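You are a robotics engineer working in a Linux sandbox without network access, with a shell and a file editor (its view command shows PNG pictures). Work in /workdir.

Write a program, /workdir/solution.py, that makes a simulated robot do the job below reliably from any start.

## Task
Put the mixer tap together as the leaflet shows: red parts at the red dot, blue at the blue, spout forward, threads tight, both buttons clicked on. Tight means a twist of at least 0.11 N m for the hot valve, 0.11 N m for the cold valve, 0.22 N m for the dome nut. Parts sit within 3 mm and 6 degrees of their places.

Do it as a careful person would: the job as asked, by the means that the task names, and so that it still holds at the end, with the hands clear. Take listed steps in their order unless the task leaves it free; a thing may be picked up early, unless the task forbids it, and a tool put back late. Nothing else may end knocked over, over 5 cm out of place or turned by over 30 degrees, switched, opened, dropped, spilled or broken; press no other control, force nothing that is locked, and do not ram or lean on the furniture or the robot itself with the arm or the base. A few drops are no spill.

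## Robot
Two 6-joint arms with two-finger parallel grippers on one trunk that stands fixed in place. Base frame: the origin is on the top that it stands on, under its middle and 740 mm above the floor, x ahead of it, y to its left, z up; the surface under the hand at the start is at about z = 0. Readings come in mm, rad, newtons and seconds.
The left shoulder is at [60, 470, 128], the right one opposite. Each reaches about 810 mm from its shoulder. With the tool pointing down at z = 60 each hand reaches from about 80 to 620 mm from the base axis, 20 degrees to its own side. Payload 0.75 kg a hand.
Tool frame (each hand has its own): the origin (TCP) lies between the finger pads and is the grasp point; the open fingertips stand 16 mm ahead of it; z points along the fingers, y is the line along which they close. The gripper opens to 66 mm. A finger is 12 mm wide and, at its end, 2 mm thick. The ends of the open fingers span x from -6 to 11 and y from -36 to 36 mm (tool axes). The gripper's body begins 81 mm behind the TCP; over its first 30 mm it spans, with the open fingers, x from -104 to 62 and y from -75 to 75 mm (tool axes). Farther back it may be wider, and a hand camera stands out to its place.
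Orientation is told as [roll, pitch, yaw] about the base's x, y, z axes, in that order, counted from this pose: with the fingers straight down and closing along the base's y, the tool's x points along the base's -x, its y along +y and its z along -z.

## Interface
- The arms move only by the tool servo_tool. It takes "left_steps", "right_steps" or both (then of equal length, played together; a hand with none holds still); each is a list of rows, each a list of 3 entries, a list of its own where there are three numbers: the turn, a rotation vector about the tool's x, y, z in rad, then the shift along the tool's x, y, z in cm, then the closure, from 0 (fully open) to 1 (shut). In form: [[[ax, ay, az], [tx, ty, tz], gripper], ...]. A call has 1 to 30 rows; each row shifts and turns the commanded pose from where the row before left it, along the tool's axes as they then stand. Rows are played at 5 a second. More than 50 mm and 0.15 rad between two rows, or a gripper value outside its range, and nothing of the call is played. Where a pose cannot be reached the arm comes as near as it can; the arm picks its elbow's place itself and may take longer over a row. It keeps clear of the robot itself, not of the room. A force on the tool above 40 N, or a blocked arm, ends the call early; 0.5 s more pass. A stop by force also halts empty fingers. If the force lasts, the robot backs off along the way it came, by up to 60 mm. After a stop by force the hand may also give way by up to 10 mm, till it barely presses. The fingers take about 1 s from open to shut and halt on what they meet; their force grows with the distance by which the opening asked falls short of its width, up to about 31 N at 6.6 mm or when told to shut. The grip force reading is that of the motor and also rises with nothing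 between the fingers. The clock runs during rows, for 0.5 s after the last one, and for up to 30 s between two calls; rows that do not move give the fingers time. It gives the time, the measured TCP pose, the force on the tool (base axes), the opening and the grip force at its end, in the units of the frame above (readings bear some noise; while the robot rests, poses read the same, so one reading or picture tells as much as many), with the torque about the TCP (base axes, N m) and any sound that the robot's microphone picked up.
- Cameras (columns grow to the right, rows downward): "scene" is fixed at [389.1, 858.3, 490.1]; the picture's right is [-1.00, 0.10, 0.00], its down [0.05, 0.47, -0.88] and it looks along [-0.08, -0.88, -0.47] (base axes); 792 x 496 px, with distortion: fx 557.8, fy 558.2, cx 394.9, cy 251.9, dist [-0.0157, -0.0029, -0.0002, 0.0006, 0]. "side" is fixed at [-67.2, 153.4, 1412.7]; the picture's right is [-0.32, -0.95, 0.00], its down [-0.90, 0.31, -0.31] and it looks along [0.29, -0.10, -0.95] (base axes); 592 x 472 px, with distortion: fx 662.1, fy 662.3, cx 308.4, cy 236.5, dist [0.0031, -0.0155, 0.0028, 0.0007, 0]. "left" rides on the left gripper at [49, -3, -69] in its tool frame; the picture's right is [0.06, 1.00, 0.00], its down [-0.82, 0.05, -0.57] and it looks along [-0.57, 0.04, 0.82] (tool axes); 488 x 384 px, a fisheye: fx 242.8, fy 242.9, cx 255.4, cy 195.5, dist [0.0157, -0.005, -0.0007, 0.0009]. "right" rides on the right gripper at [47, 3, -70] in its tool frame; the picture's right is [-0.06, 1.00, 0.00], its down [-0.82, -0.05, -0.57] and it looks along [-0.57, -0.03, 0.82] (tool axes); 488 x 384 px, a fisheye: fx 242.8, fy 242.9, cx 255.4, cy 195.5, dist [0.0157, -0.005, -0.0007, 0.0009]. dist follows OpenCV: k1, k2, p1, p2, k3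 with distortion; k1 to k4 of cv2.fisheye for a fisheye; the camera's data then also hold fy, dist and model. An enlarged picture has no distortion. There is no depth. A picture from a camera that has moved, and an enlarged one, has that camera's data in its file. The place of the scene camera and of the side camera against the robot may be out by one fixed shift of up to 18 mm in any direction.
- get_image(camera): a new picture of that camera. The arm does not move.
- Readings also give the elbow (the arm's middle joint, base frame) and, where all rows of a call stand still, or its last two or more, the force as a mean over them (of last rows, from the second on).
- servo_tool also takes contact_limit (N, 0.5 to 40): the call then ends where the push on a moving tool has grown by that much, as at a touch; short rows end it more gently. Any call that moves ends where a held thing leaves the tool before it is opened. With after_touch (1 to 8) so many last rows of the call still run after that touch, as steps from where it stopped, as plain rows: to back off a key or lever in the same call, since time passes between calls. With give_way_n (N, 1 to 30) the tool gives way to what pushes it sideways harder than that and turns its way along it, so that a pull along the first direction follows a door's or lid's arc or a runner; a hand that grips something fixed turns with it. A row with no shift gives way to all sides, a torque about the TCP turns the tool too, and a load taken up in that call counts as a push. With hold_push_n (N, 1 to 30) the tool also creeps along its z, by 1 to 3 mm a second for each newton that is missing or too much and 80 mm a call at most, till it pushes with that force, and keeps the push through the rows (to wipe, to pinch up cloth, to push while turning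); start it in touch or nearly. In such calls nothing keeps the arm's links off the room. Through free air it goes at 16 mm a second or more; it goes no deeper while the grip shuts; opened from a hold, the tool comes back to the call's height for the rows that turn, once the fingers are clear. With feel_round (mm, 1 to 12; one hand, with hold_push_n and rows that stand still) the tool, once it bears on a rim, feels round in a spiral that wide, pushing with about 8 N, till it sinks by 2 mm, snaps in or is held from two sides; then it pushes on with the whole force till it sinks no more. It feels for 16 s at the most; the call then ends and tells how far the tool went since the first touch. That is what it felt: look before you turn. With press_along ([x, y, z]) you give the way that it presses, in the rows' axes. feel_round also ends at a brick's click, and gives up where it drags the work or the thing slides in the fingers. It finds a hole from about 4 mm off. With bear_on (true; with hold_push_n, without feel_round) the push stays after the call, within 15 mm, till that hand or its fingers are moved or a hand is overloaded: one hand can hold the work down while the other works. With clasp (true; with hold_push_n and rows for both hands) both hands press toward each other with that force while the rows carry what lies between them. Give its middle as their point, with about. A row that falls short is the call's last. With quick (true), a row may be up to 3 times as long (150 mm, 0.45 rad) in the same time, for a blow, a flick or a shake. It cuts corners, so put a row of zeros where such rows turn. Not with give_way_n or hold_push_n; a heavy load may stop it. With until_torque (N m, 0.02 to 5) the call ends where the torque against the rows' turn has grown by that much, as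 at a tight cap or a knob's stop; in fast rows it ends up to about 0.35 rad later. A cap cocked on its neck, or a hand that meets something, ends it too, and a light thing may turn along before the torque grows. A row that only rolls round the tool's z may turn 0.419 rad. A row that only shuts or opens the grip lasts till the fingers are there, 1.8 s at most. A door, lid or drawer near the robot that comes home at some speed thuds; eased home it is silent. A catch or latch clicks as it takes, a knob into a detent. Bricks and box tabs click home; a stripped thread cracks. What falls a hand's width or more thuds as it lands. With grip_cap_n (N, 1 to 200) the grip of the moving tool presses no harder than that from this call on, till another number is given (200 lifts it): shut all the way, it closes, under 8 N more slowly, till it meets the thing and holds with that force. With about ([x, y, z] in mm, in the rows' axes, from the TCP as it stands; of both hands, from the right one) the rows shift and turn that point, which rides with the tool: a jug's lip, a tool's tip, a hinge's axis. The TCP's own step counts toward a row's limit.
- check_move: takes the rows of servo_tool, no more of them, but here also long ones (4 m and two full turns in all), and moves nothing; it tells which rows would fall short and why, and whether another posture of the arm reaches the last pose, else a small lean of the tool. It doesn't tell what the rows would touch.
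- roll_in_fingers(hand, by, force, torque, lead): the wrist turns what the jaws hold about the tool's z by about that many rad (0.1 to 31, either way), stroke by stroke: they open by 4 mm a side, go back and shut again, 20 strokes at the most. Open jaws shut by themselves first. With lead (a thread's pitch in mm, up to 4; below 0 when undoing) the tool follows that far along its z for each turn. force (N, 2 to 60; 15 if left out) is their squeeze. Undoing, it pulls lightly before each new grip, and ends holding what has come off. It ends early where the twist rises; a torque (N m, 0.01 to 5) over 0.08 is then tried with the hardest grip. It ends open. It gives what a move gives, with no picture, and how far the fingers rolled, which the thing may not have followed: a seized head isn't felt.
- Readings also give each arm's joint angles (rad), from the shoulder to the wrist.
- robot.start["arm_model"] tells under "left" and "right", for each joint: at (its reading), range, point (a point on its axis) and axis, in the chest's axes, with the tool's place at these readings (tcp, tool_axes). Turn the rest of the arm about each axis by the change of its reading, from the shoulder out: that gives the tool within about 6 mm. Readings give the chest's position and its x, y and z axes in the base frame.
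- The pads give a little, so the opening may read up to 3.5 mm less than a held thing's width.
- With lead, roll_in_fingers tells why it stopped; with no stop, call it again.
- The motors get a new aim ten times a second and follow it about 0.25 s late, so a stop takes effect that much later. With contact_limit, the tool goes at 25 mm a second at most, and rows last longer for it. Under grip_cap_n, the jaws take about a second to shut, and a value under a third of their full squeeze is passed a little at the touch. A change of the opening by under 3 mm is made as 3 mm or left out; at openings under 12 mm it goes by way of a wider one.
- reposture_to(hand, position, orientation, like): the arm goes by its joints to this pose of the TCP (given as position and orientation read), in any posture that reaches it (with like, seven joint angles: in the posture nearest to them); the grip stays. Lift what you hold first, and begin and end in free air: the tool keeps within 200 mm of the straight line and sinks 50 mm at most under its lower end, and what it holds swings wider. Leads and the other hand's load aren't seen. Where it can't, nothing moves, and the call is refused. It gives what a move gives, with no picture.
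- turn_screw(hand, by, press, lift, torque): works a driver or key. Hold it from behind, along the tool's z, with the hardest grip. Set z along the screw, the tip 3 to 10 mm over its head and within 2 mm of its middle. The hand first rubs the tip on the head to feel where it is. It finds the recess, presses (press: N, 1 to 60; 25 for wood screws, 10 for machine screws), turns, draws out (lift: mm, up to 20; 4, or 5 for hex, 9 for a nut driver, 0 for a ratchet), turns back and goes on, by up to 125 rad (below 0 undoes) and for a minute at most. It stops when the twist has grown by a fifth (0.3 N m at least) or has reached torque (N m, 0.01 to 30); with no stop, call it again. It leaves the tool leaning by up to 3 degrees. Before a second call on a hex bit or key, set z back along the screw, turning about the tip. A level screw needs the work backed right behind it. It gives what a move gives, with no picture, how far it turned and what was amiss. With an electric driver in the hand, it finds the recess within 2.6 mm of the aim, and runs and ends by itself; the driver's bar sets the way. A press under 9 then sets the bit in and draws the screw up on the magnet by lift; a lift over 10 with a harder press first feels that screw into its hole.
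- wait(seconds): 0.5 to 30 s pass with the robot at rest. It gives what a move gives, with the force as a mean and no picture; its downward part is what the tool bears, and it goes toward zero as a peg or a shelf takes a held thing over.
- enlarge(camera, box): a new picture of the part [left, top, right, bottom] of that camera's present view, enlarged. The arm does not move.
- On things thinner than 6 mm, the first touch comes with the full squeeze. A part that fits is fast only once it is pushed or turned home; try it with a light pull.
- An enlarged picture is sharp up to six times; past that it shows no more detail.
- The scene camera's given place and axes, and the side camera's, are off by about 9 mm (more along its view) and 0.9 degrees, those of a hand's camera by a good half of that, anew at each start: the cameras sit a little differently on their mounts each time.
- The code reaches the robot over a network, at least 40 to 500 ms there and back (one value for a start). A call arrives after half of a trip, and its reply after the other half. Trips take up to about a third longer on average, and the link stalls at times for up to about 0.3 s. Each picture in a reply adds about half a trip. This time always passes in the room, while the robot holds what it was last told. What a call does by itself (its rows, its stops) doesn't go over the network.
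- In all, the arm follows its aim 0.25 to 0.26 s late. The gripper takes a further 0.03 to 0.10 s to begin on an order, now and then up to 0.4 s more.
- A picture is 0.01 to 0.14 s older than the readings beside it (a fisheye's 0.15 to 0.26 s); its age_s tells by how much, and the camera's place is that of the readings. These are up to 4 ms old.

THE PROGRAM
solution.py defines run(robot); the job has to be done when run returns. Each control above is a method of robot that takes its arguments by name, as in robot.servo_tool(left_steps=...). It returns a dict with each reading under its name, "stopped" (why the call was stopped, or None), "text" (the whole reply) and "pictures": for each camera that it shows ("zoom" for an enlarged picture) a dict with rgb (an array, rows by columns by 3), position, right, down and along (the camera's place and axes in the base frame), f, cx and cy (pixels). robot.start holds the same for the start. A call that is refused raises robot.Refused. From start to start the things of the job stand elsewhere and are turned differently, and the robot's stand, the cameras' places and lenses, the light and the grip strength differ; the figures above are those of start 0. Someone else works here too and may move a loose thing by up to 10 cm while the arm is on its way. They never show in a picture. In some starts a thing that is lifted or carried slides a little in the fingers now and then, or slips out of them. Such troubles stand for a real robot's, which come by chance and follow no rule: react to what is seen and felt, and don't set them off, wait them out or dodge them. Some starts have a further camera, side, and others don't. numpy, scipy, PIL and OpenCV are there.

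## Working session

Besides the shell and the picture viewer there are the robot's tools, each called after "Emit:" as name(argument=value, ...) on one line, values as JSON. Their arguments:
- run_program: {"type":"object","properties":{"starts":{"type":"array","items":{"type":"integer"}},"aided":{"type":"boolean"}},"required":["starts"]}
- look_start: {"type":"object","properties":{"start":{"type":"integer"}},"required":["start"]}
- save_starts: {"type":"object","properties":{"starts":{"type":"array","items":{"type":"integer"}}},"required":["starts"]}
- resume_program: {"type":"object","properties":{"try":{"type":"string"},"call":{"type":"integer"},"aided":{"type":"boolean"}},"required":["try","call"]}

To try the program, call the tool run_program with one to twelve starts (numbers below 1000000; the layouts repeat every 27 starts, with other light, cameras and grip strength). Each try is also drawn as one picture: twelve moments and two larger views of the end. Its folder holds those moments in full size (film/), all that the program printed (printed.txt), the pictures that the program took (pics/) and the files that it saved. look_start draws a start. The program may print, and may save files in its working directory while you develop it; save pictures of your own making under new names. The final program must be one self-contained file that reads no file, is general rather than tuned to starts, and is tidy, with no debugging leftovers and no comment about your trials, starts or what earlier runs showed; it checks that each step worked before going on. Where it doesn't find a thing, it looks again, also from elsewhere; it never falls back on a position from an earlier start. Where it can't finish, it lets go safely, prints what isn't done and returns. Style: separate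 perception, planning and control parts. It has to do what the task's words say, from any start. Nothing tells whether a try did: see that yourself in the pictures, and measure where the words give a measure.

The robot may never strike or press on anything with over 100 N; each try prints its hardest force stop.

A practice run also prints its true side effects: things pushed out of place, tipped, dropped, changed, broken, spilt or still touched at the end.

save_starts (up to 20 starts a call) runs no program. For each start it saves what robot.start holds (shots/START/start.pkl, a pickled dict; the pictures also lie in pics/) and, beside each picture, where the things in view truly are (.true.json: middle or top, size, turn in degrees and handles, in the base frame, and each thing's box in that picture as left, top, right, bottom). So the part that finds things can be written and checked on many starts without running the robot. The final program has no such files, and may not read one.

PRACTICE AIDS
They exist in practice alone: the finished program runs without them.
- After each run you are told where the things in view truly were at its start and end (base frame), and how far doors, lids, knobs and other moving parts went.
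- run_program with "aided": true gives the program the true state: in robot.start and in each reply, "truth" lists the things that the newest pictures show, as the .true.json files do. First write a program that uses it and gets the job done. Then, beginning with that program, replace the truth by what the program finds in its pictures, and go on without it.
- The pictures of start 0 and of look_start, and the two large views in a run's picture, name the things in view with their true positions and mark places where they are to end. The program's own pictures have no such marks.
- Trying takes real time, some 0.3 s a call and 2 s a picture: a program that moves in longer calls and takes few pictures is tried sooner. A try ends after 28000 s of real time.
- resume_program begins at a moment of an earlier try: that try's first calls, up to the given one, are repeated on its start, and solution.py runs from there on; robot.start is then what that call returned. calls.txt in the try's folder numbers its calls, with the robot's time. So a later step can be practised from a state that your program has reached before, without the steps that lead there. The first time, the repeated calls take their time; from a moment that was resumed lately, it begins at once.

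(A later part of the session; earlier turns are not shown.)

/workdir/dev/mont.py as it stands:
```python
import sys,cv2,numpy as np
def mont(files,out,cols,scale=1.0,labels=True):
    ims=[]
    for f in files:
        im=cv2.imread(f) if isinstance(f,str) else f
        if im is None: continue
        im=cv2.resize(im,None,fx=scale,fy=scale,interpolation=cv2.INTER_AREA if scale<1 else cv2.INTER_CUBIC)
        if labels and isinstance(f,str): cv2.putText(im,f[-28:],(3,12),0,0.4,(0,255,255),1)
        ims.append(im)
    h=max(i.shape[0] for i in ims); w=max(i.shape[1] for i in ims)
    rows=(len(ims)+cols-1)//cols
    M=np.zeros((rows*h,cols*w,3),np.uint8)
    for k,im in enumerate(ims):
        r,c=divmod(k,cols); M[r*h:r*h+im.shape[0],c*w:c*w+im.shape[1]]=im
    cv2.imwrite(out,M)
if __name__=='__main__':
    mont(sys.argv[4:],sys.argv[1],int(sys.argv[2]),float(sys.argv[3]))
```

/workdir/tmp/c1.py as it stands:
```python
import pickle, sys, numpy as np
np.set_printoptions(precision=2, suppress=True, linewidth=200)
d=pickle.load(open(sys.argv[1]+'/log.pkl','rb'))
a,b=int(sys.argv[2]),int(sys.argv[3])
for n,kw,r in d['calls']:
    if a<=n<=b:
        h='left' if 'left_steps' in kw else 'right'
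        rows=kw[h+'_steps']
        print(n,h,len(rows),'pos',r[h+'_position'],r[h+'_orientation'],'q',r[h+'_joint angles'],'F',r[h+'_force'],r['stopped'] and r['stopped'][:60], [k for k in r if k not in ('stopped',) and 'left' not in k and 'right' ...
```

Emit:
run_program(starts=[67,68,70,72,74,93])

```text
start 67: the program ran to its end; ended at 1255 s after 744 calls; force stops 0; side effects: none; picture: runs/030_start67/film.png
truly, at the start (base frame, mm): tap body middle [333.0, 0.0, 68.0], turned 28.0 degrees; valve shroud middle [429.0, 401.0, 22.0], turned -151.0 degrees; cross handle middle [88.0, 264.0, 10.0], turned 38.0 degrees; glide ring middle [480.0, 321.0, 19.0], turned -90.0 degrees; valve shroud middle [452.0, -481.0, 18.0], turned -10.0 degrees; cross handle middle [204.0, -320.0, 11.0], turned 81.0 degrees; glide ring middle [480.0, -381.0, 19.0], turned -90.0 degrees; check valve middle [399.0, 141.0, 8.0], turned 178.0 degrees; swivel spout middle [368.0, -440.0, 36.0], turned -4.0 degrees; hot valve middle [322.0, 189.0, 19.0], turned -5.0 degrees; hot button middle [151.0, 372.0, 7.0], turned 150.0 degrees; cold valve middle [449.0, -309.0, 19.0], turned -95.0 degrees; cold button middle [234.0, -397.0, 15.0], turned -32.0 degrees; dome nut middle [502.0, 156.0, 23.0], turned -178.0 degrees; drying board middle [375.0, -345.0, 21.0], turned -90.0 degrees; drying board middle [375.0, 285.0, 10.0], turned -90.0 degrees
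truly, at the end (base frame, mm): tap body middle [242.0, -5.0, 68.0], turned 35.0 degrees; valve shroud middle [315.0, 47.0, 96.0], turned 166.0 degrees; cross handle middle [316.0, 47.0, 119.0], turned 35.0 degrees; glide ring middle [242.0, -5.0, 120.0], turned -153.0 degrees; valve shroud middle [168.0, -57.0, 96.0], turned 126.0 degrees; cross handle middle [168.0, -57.0, 119.0], turned 126.0 degrees; glide ring middle [242.0, -5.0, 77.0], turned -44.0 degrees; check valve middle [242.0, -5.0, 124.0], turned -78.0 degrees; swivel spout middle [283.0, -63.0, 123.0], turned 35.0 degrees; hot valve middle [168.0, -57.0, 99.0], turned 128.0 degrees; hot button middle [168.0, -57.0, 136.0], turned -161.0 degrees; cold valve middle [316.0, 46.0, 99.0], turned 169.0 degrees; cold button middle [316.0, 46.0, 136.0], turned 47.0 degrees; dome nut middle [242.0, -5.0, 140.0], turned 161.0 degrees; drying board middle [376.0, -344.0, 21.0], turned -90.0 degrees; drying board middle [375.0, 285.0, 10.0], turned -90.0 degrees
Trying again: stopped in row 17 (right hand): the held thing left the tool; the commanded pose is now the measured one
Trying again: stopped in row 5 (left hand): the held thing left the tool; the commanded pose is now the measured one
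The tap is put together.
calls 744 real 1740 s

start 68: the program ran to its end; ended at 587 s after 375 calls; force stops 0; side effects: none; picture: runs/030_start68/film.png
truly, at the start (base frame, mm): tap body middle [254.0, 26.0, 68.0], turned 57.0 degrees; valve shroud middle [323.0, 469.0, 18.0], turned -171.0 degrees; cross handle middle [80.0, 235.0, 10.0], turned 159.0 degrees; glide ring middle [441.0, 368.0, 19.0], turned -92.0 degrees; valve shroud middle [299.0, -268.0, 22.0], turned -85.0 degrees; cross handle middle [218.0, -205.0, 18.0], turned 152.0 degrees; glide ring middle [437.0, -298.0, 19.0], turned -88.0 degrees; check valve middle [368.0, 250.0, 32.0], turned -118.0 degrees; swivel spout middle [298.0, -348.0, 51.0], turned -88.0 degrees; hot valve middle [505.0, 443.0, 19.0], turned 177.0 degrees; hot button middle [250.0, 345.0, 15.0], turned -92.0 degrees; cold valve middle [406.0, -203.0, 19.0], turned -19.0 degrees; cold button middle [34.0, -324.0, 7.0], turned 166.0 degrees; dome nut middle [389.0, 434.0, 25.0], turned -166.0 degrees; drying board middle [336.0, 335.0, 10.0], turned -92.0 degrees; drying board middle [331.0, -266.0, 21.0], turned -88.0 degrees
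truly, at the end (base frame, mm): tap body middle [202.0, 24.0, 68.0], turned 58.0 degrees; valve shroud middle [323.0, 469.0, 18.0], turned -171.0 degrees; cross handle middle [80.0, 235.0, 10.0], turned 159.0 degrees; glide ring middle [441.0, 368.0, 19.0], turned -92.0 degrees; valve shroud middle [299.0, -268.0, 22.0], turned -85.0 degrees; cross handle middle [218.0, -205.0, 18.0], turned 152.0 degrees; glide ring middle [437.0, -298.0, 19.0], turned -88.0 degrees; check valve middle [368.0, 250.0, 32.0], turned -118.0 degrees; swivel spout middle [298.0, -348.0, 51.0], turned -88.0 degrees; hot valve middle [-11.0, -82.0, 11.0], turned 37.0 degrees; hot button middle [250.0, 345.0, 15.0], turned -92.0 degrees; cold valve middle [406.0, -203.0, 19.0], turned -19.0 degrees; cold button middle [34.0, -324.0, 7.0], turned 166.0 degrees; dome nut middle [389.0, 434.0, 25.0], turned -166.0 degrees; drying board middle [331.0, -266.0, 21.0], turned -88.0 degrees; drying board middle [336.0, 335.0, 10.0], turned -92.0 degrees
Trying again: the hot valve does not go on
Trying again: the hot valve does not go on
Trying again: the hot valve is not in its seat
Trying again: no hand can take the hot valve to its place
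Trying again: the right hand does not get to where it was sent
Trying again: the right hand does not get to where it was sent
Trying again: the right hand does not get to where it was sent
Giving up: the right hand does not get to where it was sent
While standing clear: the right hand does not get to where it was sent
Not done: hot valve, cold valve, check valve, lower glide ring, spout, upper glide ring, dome nut, hot shroud, cold shroud, hot handle, cold handle, hot button, cold button
calls 375 real 777 s

start 70: the program ran to its end; ended at 1331 s after 706 calls; force stops 0; side effects: none; picture: runs/030_start70/film.png
truly, at the start (base frame, mm): tap body middle [316.0, -2.0, 68.0], turned 165.0 degrees; valve shroud middle [346.0, 212.0, 22.0], turned 25.0 degrees; cross handle middle [108.0, 222.0, 10.0], turned -4.0 degrees; glide ring middle [434.0, 348.0, 19.0], turned -89.0 degrees; valve shroud middle [454.0, -429.0, 18.0], turned -68.0 degrees; cross handle middle [165.0, -358.0, 18.0], turned -167.0 degrees; glide ring middle [410.0, -329.0, 19.0], turned -91.0 degrees; check valve middle [324.0, 370.0, 32.0], turned -62.0 degrees; swivel spout middle [283.0, -391.0, 36.0], turned 16.0 degrees; hot valve middle [370.0, 399.0, 19.0], turned 120.0 degrees; hot button middle [253.0, 356.0, 15.0], turned 173.0 degrees; cold valve middle [298.0, -194.0, 19.0], turned -86.0 degrees; cold button middle [182.0, -281.0, 15.0], turned -101.0 degrees; dome nut middle [500.0, 335.0, 23.0], turned 32.0 degrees; drying board middle [306.0, -291.0, 21.0], turned -91.0 degrees; drying board middle [330.0, 310.0, 10.0], turned -89.0 degrees
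truly, at the end (base frame, mm): tap body middle [228.0, -3.0, 68.0], turned 162.0 degrees; valve shroud middle [142.0, 24.0, 96.0], turned 8.0 degrees; cross handle middle [313.0, -30.0, 119.0], turned 74.0 degrees; glide ring middle [227.0, -4.0, 77.0], turned -154.0 degrees; valve shroud middle [314.0, -30.0, 96.0], turned 45.0 degrees; cross handle middle [141.0, 23.0, 119.0], turned 72.0 degrees; glide ring middle [227.0, -4.0, 120.0], turned -39.0 degrees; check valve middle [228.0, -3.0, 124.0], turned -112.0 degrees; swivel spout middle [249.0, 64.0, 123.0], turned 162.0 degrees; hot valve middle [313.0, -31.0, 99.0], turned 63.0 degrees; hot button middle [313.0, -31.0, 136.0], turned 110.0 degrees; cold valve middle [142.0, 24.0, 99.0], turned -62.0 degrees; cold button middle [142.0, 24.0, 136.0], turned -85.0 degrees; dome nut middle [228.0, -3.0, 140.0], turned 30.0 degrees; drying board middle [330.0, 311.0, 10.0], turned -88.0 degrees; drying board middle [305.0, -290.0, 21.0], turned -91.0 degrees
Trying again: the right hand does not get to where it was sent
Trying again: the right hand does not get to where it was sent
The tap is put together.
calls 706 real 1956 s

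start 72: the program ran to its end; ended at 1195 s after 633 calls; force stops 0; side effects: none; picture: runs/030_start72/film.png
truly, at the start (base frame, mm): tap body middle [379.0, 88.0, 68.0], turned -121.0 degrees; valve shroud middle [455.0, 507.0, 19.0], turned -67.0 degrees; cross handle middle [104.0, 262.0, 10.0], turned 139.0 degrees; glide ring middle [481.0, 415.0, 19.0], turned -90.0 degrees; valve shroud middle [332.0, -128.0, 18.0], turned -118.0 degrees; cross handle middle [164.0, -115.0, 10.0], turned 115.0 degrees; glide ring middle [487.0, -309.0, 19.0], turned -93.0 degrees; check valve middle [388.0, 446.0, 32.0], turned -133.0 degrees; swivel spout middle [343.0, -345.0, 51.0], turned -93.0 degrees; hot valve middle [474.0, 338.0, 19.0], turned 124.0 degrees; hot button middle [263.0, 428.0, 15.0], turned 22.0 degrees; cold valve middle [340.0, -280.0, 19.0], turned 110.0 degrees; cold button middle [170.0, -257.0, 7.0], turned 5.0 degrees; dome nut middle [544.0, 323.0, 23.0], turned 97.0 degrees; drying board middle [384.0, -267.0, 21.0], turned -93.0 degrees; drying board middle [376.0, 379.0, 10.0], turned -90.0 degrees
truly, at the end (base frame, mm): tap body middle [284.0, 31.0, 68.0], turned -119.0 degrees; valve shroud middle [327.0, 110.0, 96.0], turned 169.0 degrees; cross handle middle [327.0, 110.0, 119.0], turned 151.0 degrees; glide ring middle [284.0, 30.0, 77.0], turned -140.0 degrees; valve shroud middle [240.0, -47.0, 96.0], turned -115.0 degrees; cross handle middle [240.0, -48.0, 119.0], turned 152.0 degrees; glide ring middle [285.0, 30.0, 120.0], turned -61.0 degrees; check valve middle [285.0, 31.0, 124.0], turned -179.0 degrees; swivel spout middle [222.0, 65.0, 123.0], turned -119.0 degrees; hot valve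 middle [328.0, 110.0, 99.0], turned 46.0 degrees; hot button middle [328.0, 110.0, 136.0], turned -26.0 degrees; cold valve middle [240.0, -48.0, 99.0], turned -28.0 degrees; cold button middle [240.0, -48.0, 136.0], turned 5.0 degrees; dome nut middle [284.0, 31.0, 140.0], turned 15.0 degrees; drying board middle [376.0, 379.0, 10.0], turned -90.0 degrees; drying board middle [382.0, -268.0, 21.0], turned -93.0 degrees
The tap is put together.
calls 633 real 1669 s

start 74: the program ran to its end; ended at 1489 s after 753 calls; force stops 0; side effects: none; picture: runs/030_start74/film.png
truly, at the start (base frame, mm): tap body middle [311.0, 5.0, 68.0], turned 179.0 degrees; valve shroud middle [413.0, 309.0, 22.0], turned -149.0 degrees; cross handle middle [302.0, 307.0, 18.0], turned 167.0 degrees; glide ring middle [488.0, 353.0, 19.0], turned -93.0 degrees; valve shroud middle [542.0, -360.0, 19.0], turned 179.0 degrees; cross handle middle [136.0, -255.0, 10.0], turned 157.0 degrees; glide ring middle [493.0, -270.0, 19.0], turned -87.0 degrees; check valve middle [474.0, 407.0, 32.0], turned -16.0 degrees; swivel spout middle [355.0, -323.0, 51.0], turned -87.0 degrees; hot valve middle [302.0, 198.0, 11.0], turned -118.0 degrees; hot button middle [184.0, 332.0, 7.0], turned 137.0 degrees; cold valve middle [425.0, -201.0, 19.0], turned -146.0 degrees; cold button middle [257.0, -172.0, 15.0], turned 24.0 degrees; dome nut middle [374.0, 230.0, 25.0], turned -47.0 degrees; drying board middle [382.0, 322.0, 10.0], turned -93.0 degrees; drying board middle [386.0, -241.0, 21.0], turned -87.0 degrees
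truly, at the end (base frame, mm): tap body middle [222.0, -50.0, 68.0], turned 180.0 degrees; valve shroud middle [132.0, -50.0, 96.0], turned -151.0 degrees; cross handle middle [132.0, -50.0, 119.0], turned 180.0 degrees; glide ring middle [222.0, -51.0, 120.0], turned -143.0 degrees; valve shroud middle [313.0, -50.0, 96.0], turned -82.0 degrees; cross handle middle [312.0, -51.0, 119.0], turned 90.0 degrees; glide ring middle [222.0, -51.0, 77.0], turned -58.0 degrees; check valve middle [222.0, -50.0, 124.0], turned -87.0 degrees; swivel spout middle [223.0, 21.0, 123.0], turned 179.0 degrees; hot valve middle [312.0, -51.0, 99.0], turned -45.0 degrees; hot button middle [312.0, -51.0, 136.0], turned -15.0 degrees; cold valve middle [132.0, -50.0, 99.0], turned -121.0 degrees; cold button middle [132.0, -50.0, 136.0], turned 71.0 degrees; dome nut middle [222.0, -50.0, 140.0], turned -136.0 degrees; drying board middle [382.0, 319.0, 10.0], turned -92.0 degrees; drying board middle [384.0, -241.0, 21.0], turned -87.0 degrees
Trying again: the hot button does not go on
The tap is put together.
calls 753 real 2117 s

start 93: the program ran to its end; ended at 1165 s after 698 calls; force stops 0; side effects: none; picture: runs/030_start93/film.png
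truly, at the start (base frame, mm): tap body middle [424.0, -34.0, 68.0], turned -112.0 degrees; valve shroud middle [531.0, 248.0, 22.0], turned -9.0 degrees; cross handle middle [202.0, 280.0, 11.0], turned -180.0 degrees; glide ring middle [480.0, 321.0, 19.0], turned -90.0 degrees; valve shroud middle [482.0, -450.0, 22.0], turned -91.0 degrees; cross handle middle [263.0, -254.0, 18.0], turned -19.0 degrees; glide ring middle [483.0, -375.0, 19.0], turned -91.0 degrees; check valve middle [315.0, 140.0, 8.0], turned -9.0 degrees; swivel spout middle [341.0, -417.0, 51.0], turned -91.0 degrees; hot valve middle [533.0, 190.0, 19.0], turned 133.0 degrees; hot button middle [144.0, 218.0, 7.0], turned 16.0 degrees; cold valve middle [460.0, -299.0, 19.0], turned 9.0 degrees; cold button middle [127.0, -312.0, 7.0], turned -59.0 degrees; dome nut middle [328.0, 416.0, 22.0], turned 138.0 degrees; drying board middle [375.0, 285.0, 10.0], turned -90.0 degrees; drying board middle [379.0, -338.0, 21.0], turned -91.0 degrees
truly, at the end (base frame, mm): tap body middle [328.0, -33.0, 68.0], turned -112.0 degrees; valve shroud middle [362.0, 51.0, 96.0], turned -45.0 degrees; cross handle middle [362.0, 50.0, 119.0], turned 158.0 degrees; glide ring middle [329.0, -34.0, 120.0], turned -145.0 degrees; valve shroud middle [294.0, -116.0, 96.0], turned -49.0 degrees; cross handle middle [294.0, -116.0, 119.0], turned -22.0 degrees; glide ring middle [328.0, -34.0, 77.0], turned -50.0 degrees; check valve middle [328.0, -33.0, 124.0], turned -102.0 degrees; swivel spout middle [263.0, -5.0, 123.0], turned -114.0 degrees; hot valve middle [363.0, 50.0, 99.0], turned 36.0 degrees; hot button middle [363.0, 50.0, 136.0], turned 68.0 degrees; cold valve middle [294.0, -117.0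, 99.0], turned 144.0 degrees; cold button middle [294.0, -117.0, 136.0], turned -79.0 degrees; dome nut middle [328.0, -33.0, 140.0], turned -9.0 degrees; drying board middle [378.0, -338.0, 21.0], turned -91.0 degrees; drying board middle [375.0, 285.0, 10.0], turned -90.0 degrees
Trying again: the check valve lies otherwise than was planned for
Trying again: the spout lies otherwise than was planned for
The tap is put together.
calls 698 real 1628 s
```

```bash
cd /workdir; grep -n "" runs/030_start68/log.txt | sed -n '/draw_in/,/locate/p' | cut -c1-150 | head -150
```

```text
67:[85 183s] == draw_in real 215
68:[86 187s]    sweep r 7 off [ 2.2 -0.7 -2.1 -0.4  0.7 -0.1] mrad [-1. 14. -2. -5.  2. -1.]
69:[87 193s]    sweep l 27 off [-2.4  0.4  1.4 -0.1 -0.2 -0.2] mrad [ 6. -8.  8. -3. -3.  3.]
70:[89 193s]    tap 0.72 538 [ 1.5 -0.1  0.1  0.1 -0.3  0.2] at [255.9  30.7   0.1]
71:[92 197s]   trim [ 0.2 -0. ] l w66.0 F[-1.9, 4.0, 1.2]
72:[94 200s]   grip 0 l w51.9 F[0.6, -4.0, 9.1]
73:[94 200s]   closed off by [-1.3 -0.7 -1.   0.3  0.1 -0.1]
74:[95 201s]   drag [242.3  36.5  62.1] l w52.1 F[18.2, -13.1, 0.3]
75:[96 203s]   drag [227.9  16.1  61.7] l w52.3 F[1.4, 18.9, -0.6]
76:[97 204s]   drag [212.1  24.4  61.9] l w52.0 F[18.0, -11.8, 1.2]
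77:[98 206s]   drag [198.5   5.3  61.8] l w52.1 F[4.4, 20.4, 0.0]
78:[99 208s]   drag [194.5  15.   61.7] l w52.1 F[0.9, -23.7, 2.5]
79:[101 210s]   grip 62 l w61.9 F[0.0, -0.5, 1.3]
80:[103 215s]    sweep l 10 off [ 1.  -2.1 -2.1 -0.  -0.1  0.1] mrad [ 0.  6. -2. -2. -5.  1.]
81:[104 215s]   body found [203.1  29.6] 58
82:[104 215s] ===== install hot valve real 254
83:[104 215s]  pick hot valve left at [465.7 448.3  20.6] tilt 89 hold (26, 6) lean -65 open 40
84:[105 221s]    sweep l 24 off [ 0.4  4.4  5.6 -0.2 -0.6  0.4] mrad [-10. -12.   1.   1.   2.  -3.]
85:[106 221s]    fit valve 0.84 239 [ 0.5 -0.1 -0.2  0.2  0.5 -0.1]
86:[110 226s]   trim [-0.3 -0.3] l w39.9 F[-9.5, 0.2, 0.3]
87:[112 228s]   grip 0 l w24.1 F[10.0, 0.0, 0.4]
88:[112 228s]   closed off by [ 2.2 -1.  -2.7  0.2 -0.1  0.1]
89:[113 229s] == offer  hot valve real 267
90:[115 240s]    sweep l 44 off [-2.1  0.3  1.   0.1 -0.1 -0.3] mrad [ 4. -4.  3. -3.  0.  1.]
91:[117 240s]    tap 0.79 145 [-1.2 -1.9  1.2  0.2  0.2  0. ] at [201.9  27.7   1.2]
92:[117 240s]    fit valve 0.84 220 [ 0.4 -0.  -0.7  0.5 -0.4 -2. ]
93:[117 240s]   in hand l w24.1 F[0.9, -0.8, 1.7] lie [-2.1  1.8 39.2] tilt 0.8 yaw -137
94:[120 241s]    tap 0.77 131 [ 0.2 -0.5  0.1 -0.2 -0.1  0.2] at [202.1  27.2   1.3]
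95:[120 241s]    fit valve 0.84 225 [-0.1 -0.3 -0.  -0.   0.2 -0.3]
96:[120 241s]   in hand l w24.1 F[1.9, -2.0, 2.3] lie [ 0.7 -0.1 25.6] tilt 0.2 yaw -135
97:[123 244s]   trim [ 0. -0.] l w24.1 F[-2.7, 5.8, 0.0] lie [-0.   0.  22.8] tilt 0.9 yaw -135
98:[125 246s]    fit valve 0.87 186 [ 0.3  0.1 -0.1 -0.1  0.2 -0.1]
99:[125 246s]   in hand l w24.1 F[2.9, -1.1, 11.1] lie [ 2.4  0.9 18.7] tilt 1.6 yaw -134
100:[128 247s]    tap 0.74 104 [-0.2  0.3  0.2 -0.1 -0.2  0.2] at [202.   27.5   1.5]
101:[128 247s]    fit valve 0.84 211 [-1.7 -0.1  0.3 -0.6  2.1 -0.1]
102:[128 247s]   in hand l w24.1 F[6.8, -10.4, -2.4] lie [ 0.9  0.8 20.2] tilt 2.5 yaw -134
103:[130 250s]   trim [-0.   0.3] l w24.1 F[5.2, -7.3, -1.0] lie [ 0.2 -0.3 21.3] tilt 2.5 yaw -133
104:[132 251s]    fit valve 0.86 194 [ 1.   0.1 -0.3  0.4 -1.  -0.2]
105:[132 251s]   in hand l w24.1 F[1.2, 4.4, 9.1] lie [ 3.1  1.1 19.3] tilt 2.0 yaw -133
106:[135 253s]    tap 0.81 125 [-0.1  0.1  0.1 -0.  -0.1  0.1] at [201.9  27.6   1.6]
107:[135 253s]    fit valve 0.82 217 [-0.6  0.1  0.2 -0.3  0.9  0. ]
108:[135 253s]   in hand l w24.1 F[5.6, -10.9, -3.5] lie [-2.7 -1.7 23.7] tilt 1.2 yaw -135
109:[138 256s]   trim [0.2 0. ] l w24.1 F[1.0, -0.7, -2.2] lie [ 1.1  0.6 18.9] tilt 1.0 yaw -134
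110:[140 257s]    fit valve 0.88 187 [ 0.8  0.   0.1  0.5 -1.4 -0.1]
111:[140 257s]   in hand l w24.1 F[1.0, 0.7, 7.1] lie [ 2.9  0.4 18.3] tilt 2.5 yaw -134
112:[143 259s]    tap 0.74 127 [-0.  -0.1  0.2  0.   0.1 -0. ] at [201.9  27.4   1.8]
113:[143 259s]    fit valve 0.85 223 [-0.7 -0.5  0.2 -0.4  1.2  0. ]
114:[143 259s]   in hand l w24.1 F[0.2, -2.1, -3.6] lie [ 0.1 -0.5 25.6] tilt 1.1 yaw -134
115:[144 260s]   trim [ 0.4 -0. ] l w24.1 F[-0.6, -0.4, -3.4] lie [-1.6  0.5 27.6] tilt 1.3 yaw -135
116:[146 262s]    fit valve 0.84 198 [-0.1  0.3 -0.2  0.1 -0.4 -0.1]
117:[146 262s]   in hand l w24.1 F[2.3, -2.2, 7.3] lie [ 3.1  0.9 19.2] tilt 0.8 yaw -134
118:[149 263s]    tap 0.60 103 [0.2 0.4 0.3 0.2 0.  0.1] at [202.1  27.8   2.1]
119:[149 263s]    fit valve 0.85 225 [ 0.3 -0.2  0.  -0.1  0.6  0.1]
120:[149 263s]   in hand l w24.1 F[4.7, -8.0, -2.2] lie [-0.2  0.5 25.6] tilt 0.6 yaw -134
121:[152 266s]   trim [0.2 0.1] l w24.1 F[-1.2, 1.5, -3.0] lie [-0.1 -1.6 30.7] tilt 1.3 yaw -134
122:[154 269s]    fit valve 0.85 207 [ 0.1 -0.1 -0.1  0.3 -0.4  0.1]
123:[154 269s]   in hand l w24.1 F[2.8, -1.2, 9.8] lie [ 4.9 -3.4 20.8] tilt 0.5 yaw -133
124:[157 270s]    tap 0.45 62 [-1.1  0.8  2.6  0.5 -0.   0.5] at [201.   28.7   4.7]
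125:[157 270s]    fit valve 0.84 217 [-0.2  0.1  1.8 -0.7  0.5 -0. ]
126:[157 270s]   in hand l w24.1 F[1.5, -2.0, -5.1] lie [ 0.6 -0.1 20.9] tilt 0.9 yaw -134
127:[158 271s]   trim [0.2 0.3] l w24.1 F[0.9, -1.1, -4.4] lie [-0.1  1.1 22.5] tilt 0.9 yaw -135
128:[160 273s]    fit valve 0.87 189 [ 0.6  0.4 -2.   0.8 -1.4 -0.1]
129:[160 273s]   in hand l w24.1 F[-1.9, 5.9, 5.5] lie [ 3.5  0.8 17.2] tilt 1.7 yaw -134
130:[163 274s]    tap 0.67 123 [ 0.4 -0.8 -2.7 -0.7 -0.1 -0.1] at [201.4  27.9   2. ]
131:[163 274s]    fit valve 0.85 225 [-0.6 -0.2  0.3 -0.5  1.5  0.1]
132:[163 274s]   in hand l w24.1 F[2.4, -2.6, -4.5] lie [ 0.3 -1.2 27.6] tilt 1.2 yaw -134
133:[164 276s]   trim [0.2 0.1] l w24.1 F[2.7, -3.6, -2.9] lie [-1.3 -0.9 30.9] tilt 1.6 yaw -135
134:[166 278s]    fit valve 0.84 207 [-0.2 -0.1 -0.3  0.2 -0.3  0. ]
135:[166 278s]   in hand l w24.1 F[-0.2, 0.2, 5.8] lie [ 1.8 -1.7 20.5] tilt 0.6 yaw -134
136:[169 280s]    tap 0.55 98 [-0.4 -0.6  1.  -0.2  0.3 -0.3] at [201.   27.3   3. ]
137:[169 280s]    fit valve 0.85 224 [-0.2  0.2  0.  -0.2  0.3 -0.1]
138:[169 280s]   in hand l w24.1 F[6.4, -11.8, -2.1] lie [ 2.3 -0.3 26.4] tilt 0.6 yaw -134
139:[174 284s]   trim [-0.4  1.3] l w24.1 F[4.9, -7.2, -2.1] lie [ 2.3 -1.6 28. ] tilt 0.5 yaw -134
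140:[176 286s]    fit valve 0.85 198 [ 0.2 -0.7 -0.   0.1 -0.4 -0.1]
141:[176 286s]   in hand l w24.1 F[1.0, -0.6, 4.6] lie [ 4.9 -2.9 19.4] tilt 1.6 yaw -133
142:[176 286s] PRINT Trying again: the hot valve does not go on
143:[176 286s] == recover real 361
144:[178 289s] ===== install hot valve real 364
145:[178 289s] == offer  hot valve real 364
146:[179 290s]    sweep l 3 off [ 0.3 -0.4  1.5 -0.1 -0.5  0.1] mrad [ 1. -4. -2. -5. -3.  1.]
147:[181 290s]    tap 0.78 142 [ 0.6  0.4 -1.9  0.2  0.1 -0.2] at [201.6  27.7   1.1]
148:[181 290s]    fit valve 0.83 216 [ 0.3  0.2  0.  -0.1  0.4  0.1]
149:[181 290s]   in hand l w24.1 F[2.5, -3.3, -3.1] lie [ 0.5 -0.2 43.7] tilt 0.5 yaw -134
150:[184 292s]    tap 0.50 100 [-0.  -0.8 -1.3 -0.3 -0.1 -0. ] at [201.6  26.9  -0.2]
151:[184 292s]    fit valve 0.85 224 [ 0.1  0.2 -1.8  0.2  0.1 -0. ]
152:[184 292s]   in hand l w24.1 F[0.9, -0.8, 2.1] lie [-1.3  1.9 26.2] tilt 0.5 yaw -134
153:[189 297s]   trim [0.2 0. ] l w24.1 F[-5.2, 8.6, -0.4] lie [-0.2 -0.2 22.7] tilt 1.0 yaw -134
154:[191 298s]    fit valve 0.83 197 [-0.2 -0.1  1.8 -0.1 -0.3 -0.1]
155:[191 298s]   in hand l w24.1 F[-2.8, 10.8, 14.1] lie [ 1.6 -0.1 19.7] tilt 2.7 yaw -133
156:[194 300s]    tap 0.76 109 [ 0.5  0.4  1.7  0.1 -0.   0.1] at [202.   27.4   1.4]
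157:[194 300s]    fit valve 0.83 216 [-0.2 -0.   0.4 -0.3  0.6 -0.1]
158:[194 300s]   in hand l w24.1 F[7.0, -11.6, -1.4] lie [ 2.2 -1.8 20. ] tilt 0.8 yaw -134
159:[196 302s]   trim [0.  0.4] l w24.1 F[7.3, -11.9, -1.4] lie [ 0.2 -0.3 19.8] tilt 0.7 yaw -134
160:[198 304s]    fit valve 0.86 193 [-0.   0.1 -0.4  0.3 -0.7 -0.1]
161:[198 304s]   in hand l w24.1 F[5.9, -5.8, 13.2] lie [ 0.4  0.2 19.1] tilt 1.4 yaw -133
162:[201 305s]    tap 0.67 105 [ 0.1  0.3  0.6  0.1 -0.3  0.1] at [202.1  27.7   2. ]
163:[201 305s]    fit valve 0.84 222 [ 0.  -0.1  0.5 -0.2  0.6  0. ]
164:[201 305s]   in hand l w24.1 F[-0.2, 0.2, -4.3] lie [-0.9  0.4 24.2] tilt 1.3 yaw -135
165:[203 307s]   trim [-0.3  0.2] l w24.1 F[-1.1, 1.5, -3.4] lie [ 1.6  0.7 24.1] tilt 0.6 yaw -135
166:[205 309s]    fit valve 0.84 192 [-0.   0.1 -0.5  0.  -0.1 -0.1]
167:[205 309s]   in hand l w24.1 F[4.1, -3.2, 10.4] lie [ 3.3  0.1 19.1] tilt 0.8 yaw -135
168:[208 310s]    tap 0.47 69 [-0.8  1.2  1.6  0.7  0.1  0.4] at [201.3  28.9   3.7]
169:[208 310s]    fit valve 0.85 223 [0.1 0.1 0.1 0.  0.1 0.2]
170:[208 310s]   in hand l w24.1 F[6.2, -10.7, -2.5] lie [ 1.8  0.2 22.5] tilt 0.3 yaw -134
171:[211 314s]   trim [ 0.1 -0.4] l w24.1 F[-0.2, 1.7, -3.3] lie [-1.5  1.  26.3] tilt 0.7 yaw -135
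172:[213 316s]    fit valve 0.87 187 [ 0.6  0.1 -0.   0.4 -1.1 -0.1]
173:[213 316s]   in hand l w24.1 F[1.3, -0.4, 5.6] lie [ 0.4  0.4 18.3] tilt 0.9 yaw -134
174:[216 317s]    tap 0.51 79 [-0.2  0.2  1.   0.2  0.1  0.6] at [201.1  29.    4.7]
175:[216 317s]    fit valve 0.85 222 [-0.3 -0.5  0.9 -0.5  1.   0.2]
176:[216 317s]   in hand l w24.1 F[-0.1, -1.7, -4.3] lie [-1.3 -0.7 24.9] tilt 0.9 yaw -135
177:[220 321s]   trim [-0.4  0.5] l w24.1 F[0.8, -3.4, -3.5] lie [ 0.5 -1.5 27.8] tilt 1.1 yaw -135
178:[222 323s]    fit valve 0.86 182 [ 0.7  0.8 -1.2  1.  -1.1 -0.1]
179:[222 323s]   in hand l w24.1 F[0.6, -0.9, 7.8] lie [ 1.5 -0.6 17.2] tilt 1.1 yaw -134
180:[225 324s]    tap 0.53 89 [ 0.1 -0.3 -1.5 -0.5 -0.  -0.2] at [201.2  28.7   3.2]
181:[225 324s]    fit valve 0.84 219 [-0.7 -0.6  0.7 -0.9  1.4 -0.1]
182:[225 324s]   in hand l w24.1 F[-2.6, 3.8, -2.1] lie [-0.5 -2.  26.3] tilt 1.4 yaw -134
183:[230 329s]   trim [0.3 0.8] l w24.1 F[1.9, -3.8, -0.1] lie [ 0.2  0.6 28.6] tilt 1.2 yaw -135
184:[232 331s]    fit valve 0.85 183 [ 0.2  0.2 -0.1  0.3 -0.9 -0.1]
185:[232 331s]   in hand l w24.1 F[0.9, -2.1, 5.6] lie [ 2.5  1.8 17.9] tilt 0.5 yaw -135
186:[235 332s]    tap 0.76 132 [-0.1 -1.3 -1.8 -0.4 -0.1 -0.5] at [201.1  27.4   1.3]
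187:[235 332s]    fit valve 0.86 223 [-0.4 -0.4 -0.1 -0.3  0.7  0.3]
188:[235 332s]   in hand l w24.1 F[4.6, -7.4, -4.4] lie [ 0.6  0.8 26.1] tilt 0.8 yaw -134
189:[238 336s]   trim [0.  0.5] l w24.1 F[7.0, -11.0, -2.7] lie [-0.9 -1.1 29.8] tilt 1.4 yaw -133
190:[240 338s]    fit valve 0.84 209 [ 0.2  0.1 -0.2  0.2  0.1 -0. ]
191:[240 338s]   in hand l w24.1 F[2.2, 0.5, 8.1] lie [-1.1 -0.4 21. ] tilt 1.9 yaw -133
192:[243 339s]    tap 0.52 86 [-0.4 -0.3  1.7 -0.   0.3 -0.2] at [200.7  27.2   3. ]
193:[243 339s]    fit valve 0.84 219 [-0.2  0.2  0.9 -0.2 -0.  -0.1]
194:[243 339s]   in hand l w24.1 F[0.8, -1.2, -4.5] lie [ 0.5  0.3 26.7] tilt 0.3 yaw -135
195:[245 341s]   trim [-0.   0.3] l w24.1 F[1.8, -3.4, -2.2] lie [ 1.4 -0.9 32.1] tilt 1.0 yaw -135
196:[247 343s]    fit valve 0.86 203 [-0.2  0.  -0.5 -0.1  0.2 -0.1]
197:[247 343s]   in hand l w24.1 F[-0.3, 1.0, 6.9] lie [ 0.4 -0.8 19.3] tilt 1.4 yaw -134
198:[247 343s] PRINT Trying again: the hot valve does not go on
199:[247 343s] == recover real 458
200:[249 346s] ===== install hot valve real 461
201:[249 346s] == offer  hot valve real 461
202:[250 347s]    sweep l 3 off [ 0.7  0.6  0.2  0.1 -0.1 -0.1] mrad [-1.  1. -3. -2.  4.  1.]
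203:[252 347s]    tap 0.78 146 [ 0.9  0.5 -2.1  0.2  0.1 -0.3] at [201.6  27.7   0.9]
204:[252 347s]    fit valve 0.83 218 [ 0.6 -0.2 -0.5  0.2 -0.3  0.1]
205:[252 347s]   in hand l w24.1 F[-5.8, 9.1, -1.8] lie [ 0.4  0.4 42.1] tilt 0.5 yaw -134
206:[255 349s]    tap 0.70 116 [ 0.4 -0.4 -0.  -0.2 -0.3 -0. ] at [201.9  27.2   0.9]
207:[255 349s]    fit valve 0.83 220 [-0.4  0.1 -0.  -0.1  0.3 -0. ]
208:[255 349s]   in hand l w24.1 F[-1.5, 1.1, 1.1] lie [-0.2 -0.1 25.3] tilt 0.4 yaw -134
209:[255 349s]   trim [ 0.2 -0. ] l w24.1 F[-1.5, 1.1, 1.1] lie [-0.2 -0.1 25.3] tilt 0.4 yaw -134
210:[257 351s]    fit valve 0.85 200 [ 0.5  0.3  0.3  0.5 -1.5 -0.1]
211:[257 351s]   in hand l w24.1 F[3.7, -0.9, 12.5] lie [ 1.7  0.5 19.2] tilt 1.7 yaw -133
212:[260 352s]    tap 0.61 92 [-0.2  0.5  1.2  0.  -0.1  0.4] at [201.7  27.7   2.1]
213:[260 352s]    fit valve 0.84 221 [-0.5 -0.3  0.9 -0.4  0.9 -0.1]
214:[260 352s]   in hand l w24.1 F[-2.4, 4.2, -3.9] lie [-1.7 -1.4 24.3] tilt 1.2 yaw -135
215:[265 357s]   trim [ 0.2 -0.8] l w24.1 F[1.1, -2.5, -2.3] lie [-0.6  0.6 20.7] tilt 0.5 yaw -135
216:[267 359s]    fit valve 0.86 183 [ 0.1 -0.1 -1.2 -0.   0.3 -0. ]
```

View /workdir/runs/030_start68/film.png

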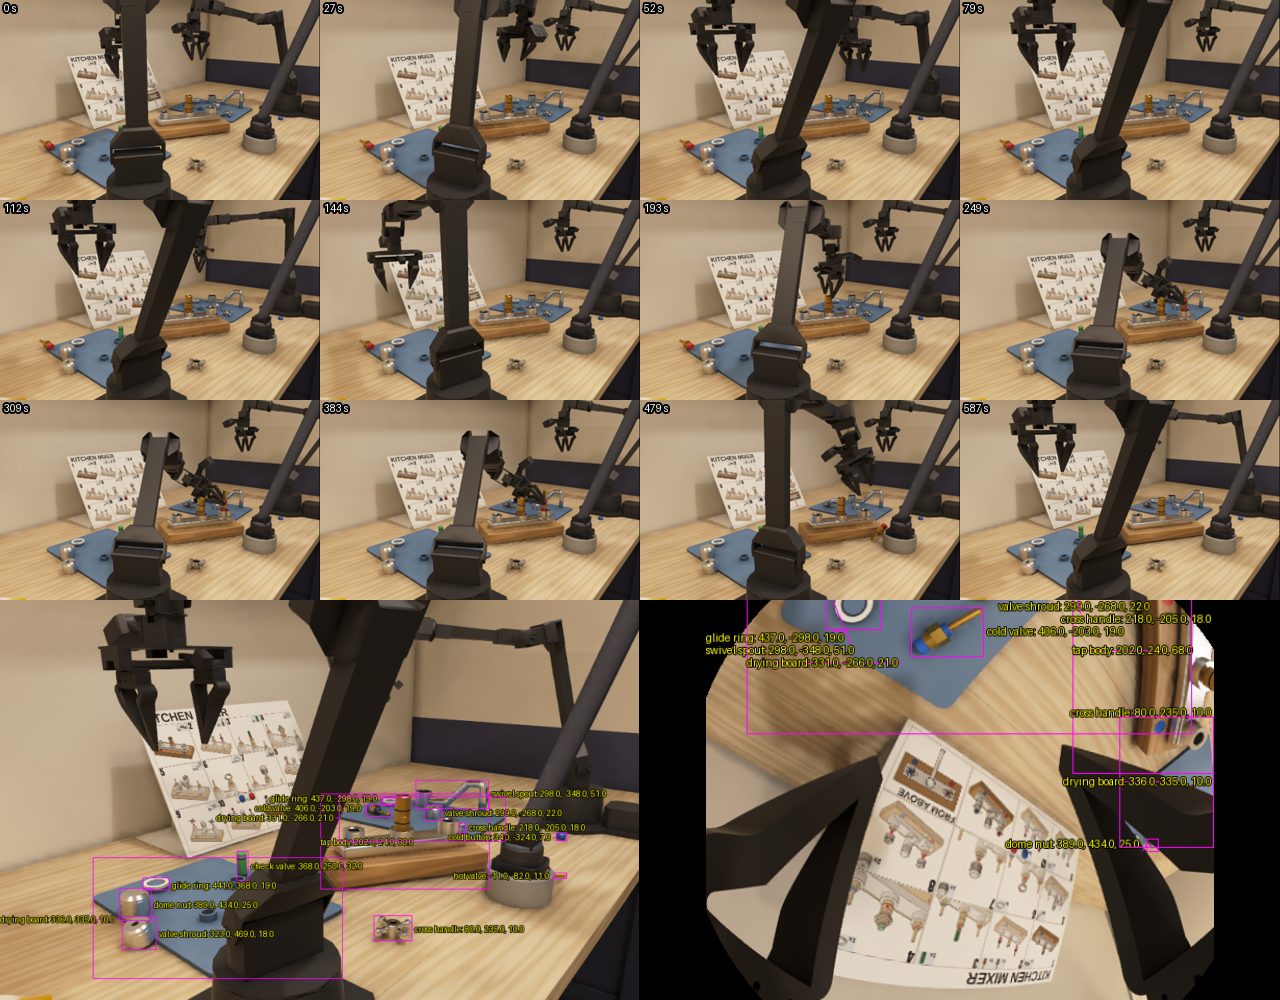

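```bash
cd /workdir; ls runs/030_start68/fits | awk -F_ '$1>=115 && $1<=160' | tr '\n' ' '; python dev/mont.py tmp/m.jpg 3 1.0 runs/030_start68/fits/{0117_tap,0120_tap,0120_valve,0125_valve,0132_valve,0157_tap}.jpg; python tmp/c1.py runs/030_start68 118 133 | cut -c1-170; sed -n 216,300p runs/030_start68/log.txt | grep -v "fit valve\|   tap " | tail -32 | cut -c1-140
```

```text
0117_tap.jpg 0117_valve.jpg 0120_tap.jpg 0120_valve.jpg 0125_valve.jpg 0128_tap.jpg 0128_valve.jpg 0132_valve.jpg 0135_tap.jpg 0135_valve.jpg 0140_valve.jpg 0143_tap.jpg 0143_valve.jpg 0146_valve.jpg 0149_tap.jpg 0149_valve.jpg 0154_valve.jpg 0157_tap.jpg 0157_valve.jpg 0160_valve.jpg 118 left 2 pos [160.3, -52.8, 122.6] [-0.138, -1.148, -2.714] q [1.044, 0.82, 0.0, 1.038, 1.096, 1.674, -1.876] F [1.9, -2.0, 2.3] None []
121 left 1 pos [160.2, -51.9, 120.9] [-0.147, -1.15, -2.705] q [1.042, 0.82, 0.0, 1.045, 1.096, 1.674, -1.88] F [1.8, -3.8, 1.3] None []
122 left 1 pos [159.5, -51.5, 120.2] [-0.171, -1.156, -2.684] q [1.042, 0.824, 0.0, 1.045, 1.101, 1.677, -1.876] F [-5.5, 9.3, -1.5] None []
123 left 1 pos [160.1, -52.6, 119.8] [-0.166, -1.154, -2.685] q [1.042, 0.824, 0.0, 1.045, 1.101, 1.672, -1.874] F [-2.7, 5.8, 0.0] None []
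124 left 5 pos [162.7, -53.1, 115.7] [-0.175, -1.162, -2.662] q [1.037, 0.831, 0.0, 1.054, 1.112, 1.662, -1.881] F [2.9, -1.1, 11.1] None []
126 left 2 pos [162.0, -52.0, 117.1] [-0.146, -1.142, -2.685] q [1.038, 0.812, 0.0, 1.072, 1.094, 1.646, -1.887] F [6.8, -10.4, -2.4] None []
129 left 1 pos [159.5, -50.8, 118.3] [-0.181, -1.143, -2.658] q [1.042, 0.81, 0.0, 1.072, 1.094, 1.656, -1.874] F [-0.1, 1.8, -2.8] None []
130 left 1 pos [160.9, -52.8, 118.2] [-0.168, -1.138, -2.658] q [1.042, 0.808, 0.0, 1.072, 1.093, 1.644, -1.871] F [5.2, -7.3, -1.0] None []
131 left 5 pos [163.2, -53.6, 116.5] [-0.195, -1.133, -2.618] q [1.038, 0.81, 0.0, 1.073, 1.093, 1.635, -1.859] F [1.2, 4.4, 9.1] None []
133 left 2 pos [156.3, -52.5, 120.9] [-0.129, -1.122, -2.711] q [1.052, 0.796, 0.0, 1.077, 1.077, 1.639, -1.88] F [5.6, -10.9, -3.5] None []
[321 436s]    sweep l 7 off [ 2.  -0.  -1.9 -0.3  0.3 -0.1] mrad [ 3. 11. -2.  1. -1.  2.]
[322 436s] inspect [278.5 601.4  20. ] -> None ['shroud 0.35 78', 'nut 0.24 59', 'handle 0.14 43']
[324 447s]    sweep l 39 off [-1.3  0.3 -0.1  0.2 -0.1 -0.2] mrad [ 3.  1. -1. -2.  3. -1.]
[325 447s] inspect [142.2 -70.5  50.1] -> ('lower glide ring', array([158.4, -51.4,  67.3]), 19) ['ring 0.81 71', 'shroud 0.43 125', 'nut 0.
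[326 450s]    sweep l 8 off [ 1.1 -0.3 -4.8  0.2  0.  -0.1] mrad [ -2.   1.  14.  -0. -12.  -4.]
[327 450s] inspect [172.5 -22.2  50. ] -> None ['shroud 0.33 109', 'nut 0.33 103', 'handle 0.33 79']
[328 454s]    sweep l 5 off [-3.1 -0.1  0.2 -0.  -0.1  0.1] mrad [ 7. -1.  1. -3. -0.  9.]
[329 454s] inspect [104.1 -46.6  49.7] -> None ['shroud 0.35 95', 'nut 0.36 80', 'ring 0.10 37']
[330 457s]    sweep l 5 off [-0.3 -0.3 -2.5  0.4 -0.  -0.1] mrad [ 1.  6. -3. -1.  4. -2.]
[331 457s] inspect [180.4 -94.4  50.5] -> None ['shroud 0.33 97', 'button 0.36 48', 'valve 0.22 64']
[332 461s]    sweep l 7 off [ 1.2  0.4 -2.2  0.   0.1 -0.1] mrad [-4. -1.  8.  2. -7. -4.]
[333 461s] inspect [134.4   1.7  49.6] -> None ['nut 0.37 89', 'shroud 0.31 69', 'handle 0.12 30']
[334 465s]    sweep l 10 off [-0.4  0.1  1.9 -0.1  0.1  0.1] mrad [ 0.  1. -8.  1.  6.  2.]
[335 465s] inspect [210.6 -46.1  50.4] -> None ['nut 0.41 89', 'shroud 0.29 88', 'button 0.35 47']
[336 470s]    sweep l 10 off [-0.9 -1.1 -2.1  0.1 -0.1 -0.2] mrad [ 3.  3.  3. -2. -5. -1.]
[337 470s] inspect [203.3  26.9  49.8] -> None ['nut 0.43 105', 'ring 0.78 54', 'shroud 0.40 73']
[338 475s]    sweep l 16 off [-0.7  1.5  2.5 -0.1 -0.3 -0.1] mrad [ 2. -5. -1. -5.  4. -0.]
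[340 479s]    sweep l 17 off [ 0.  -0.4 -1.5  0.2 -0.1  0.2] mrad [ 1.  4. -0. -3. -1.  5.]
[341 479s] inspect [73.5  2.7 20. ] -> None ['ring 0.27 105', 'valve 0.35 62', 'shroud 0.28 75']
[342 485s]    sweep l 15 off [ 0.7  0.4  3.6 -0.2  0.2  0.2] mrad [-1. -6.  1.  1.  1.  4.]
[343 485s] inspect [  43.  -308.1   20. ] -> ('cold button', array([  38. , -322. ,   -0.4]), 1) ['button 0.84 110', 'valve 0.26 66', 'nut 0
[344 490s]    sweep l 15 off [ 2.5 -0.2 -1.7  0.2  0.2  0.3] mrad [-7.  5. -1.  3.  0. -2.]
[345 490s] inspect [93.1  8.7 20. ] -> None ['valve 0.24 75', 'shroud 0.23 69', 'handle 0.20 65']
[346 497s]    sweep l 24 off [-0.1  1.3  0.3 -0.2 -0.5 -0. ] mrad [  1. -16.  26.  -4. -17.   1.]
[348 501s]    sweep l 15 off [ 0.  -1.4 -0.1  0.1  0.   0.2] mrad [ 3.  4. -4.  0.  2.  6.]
[350 507s]    sweep l 25 off [ 0.8 -0.9  0.8  0.1 -0.1 -0. ] mrad [ 4.  0. -3. -0. -1.  3.]
[352 513s]    sweep l 27 off [-0.7  0.9  1.1 -0.1  0.2 -0. ] mrad [-2. -3. -0.  4.  4. -2.]
[354 518s]    sweep l 21 off [-1.1 -0.3 -1.2 -0.4  0.2  0.2] mrad [-4. -3.  6.  7. -1.  1.]
[355 524s]    sweep r 25 off [-1.7 -0.4  1.8  0.1 -0.3  0.1] mrad [ 4. -6.  4. -3. -1.  2.]
[357 528s]    sweep r 15 off [ 0.9 -0.5  0.5  0.3 -0.2 -0.1] mrad [-5. -3.  0.  2. -5. -2.]
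[359 534s]    sweep r 25 off [ 0.5  0.  -0.5  0.1 -0.   0.4] mrad [-0.  2. -0.  1. -1. -7.]
[361 540s]    sweep r 27 off [ 1.   0.2 -0.8 -0.  -0.   0. ] mrad [-2.  2. -1.  0. -2. -2.]
```

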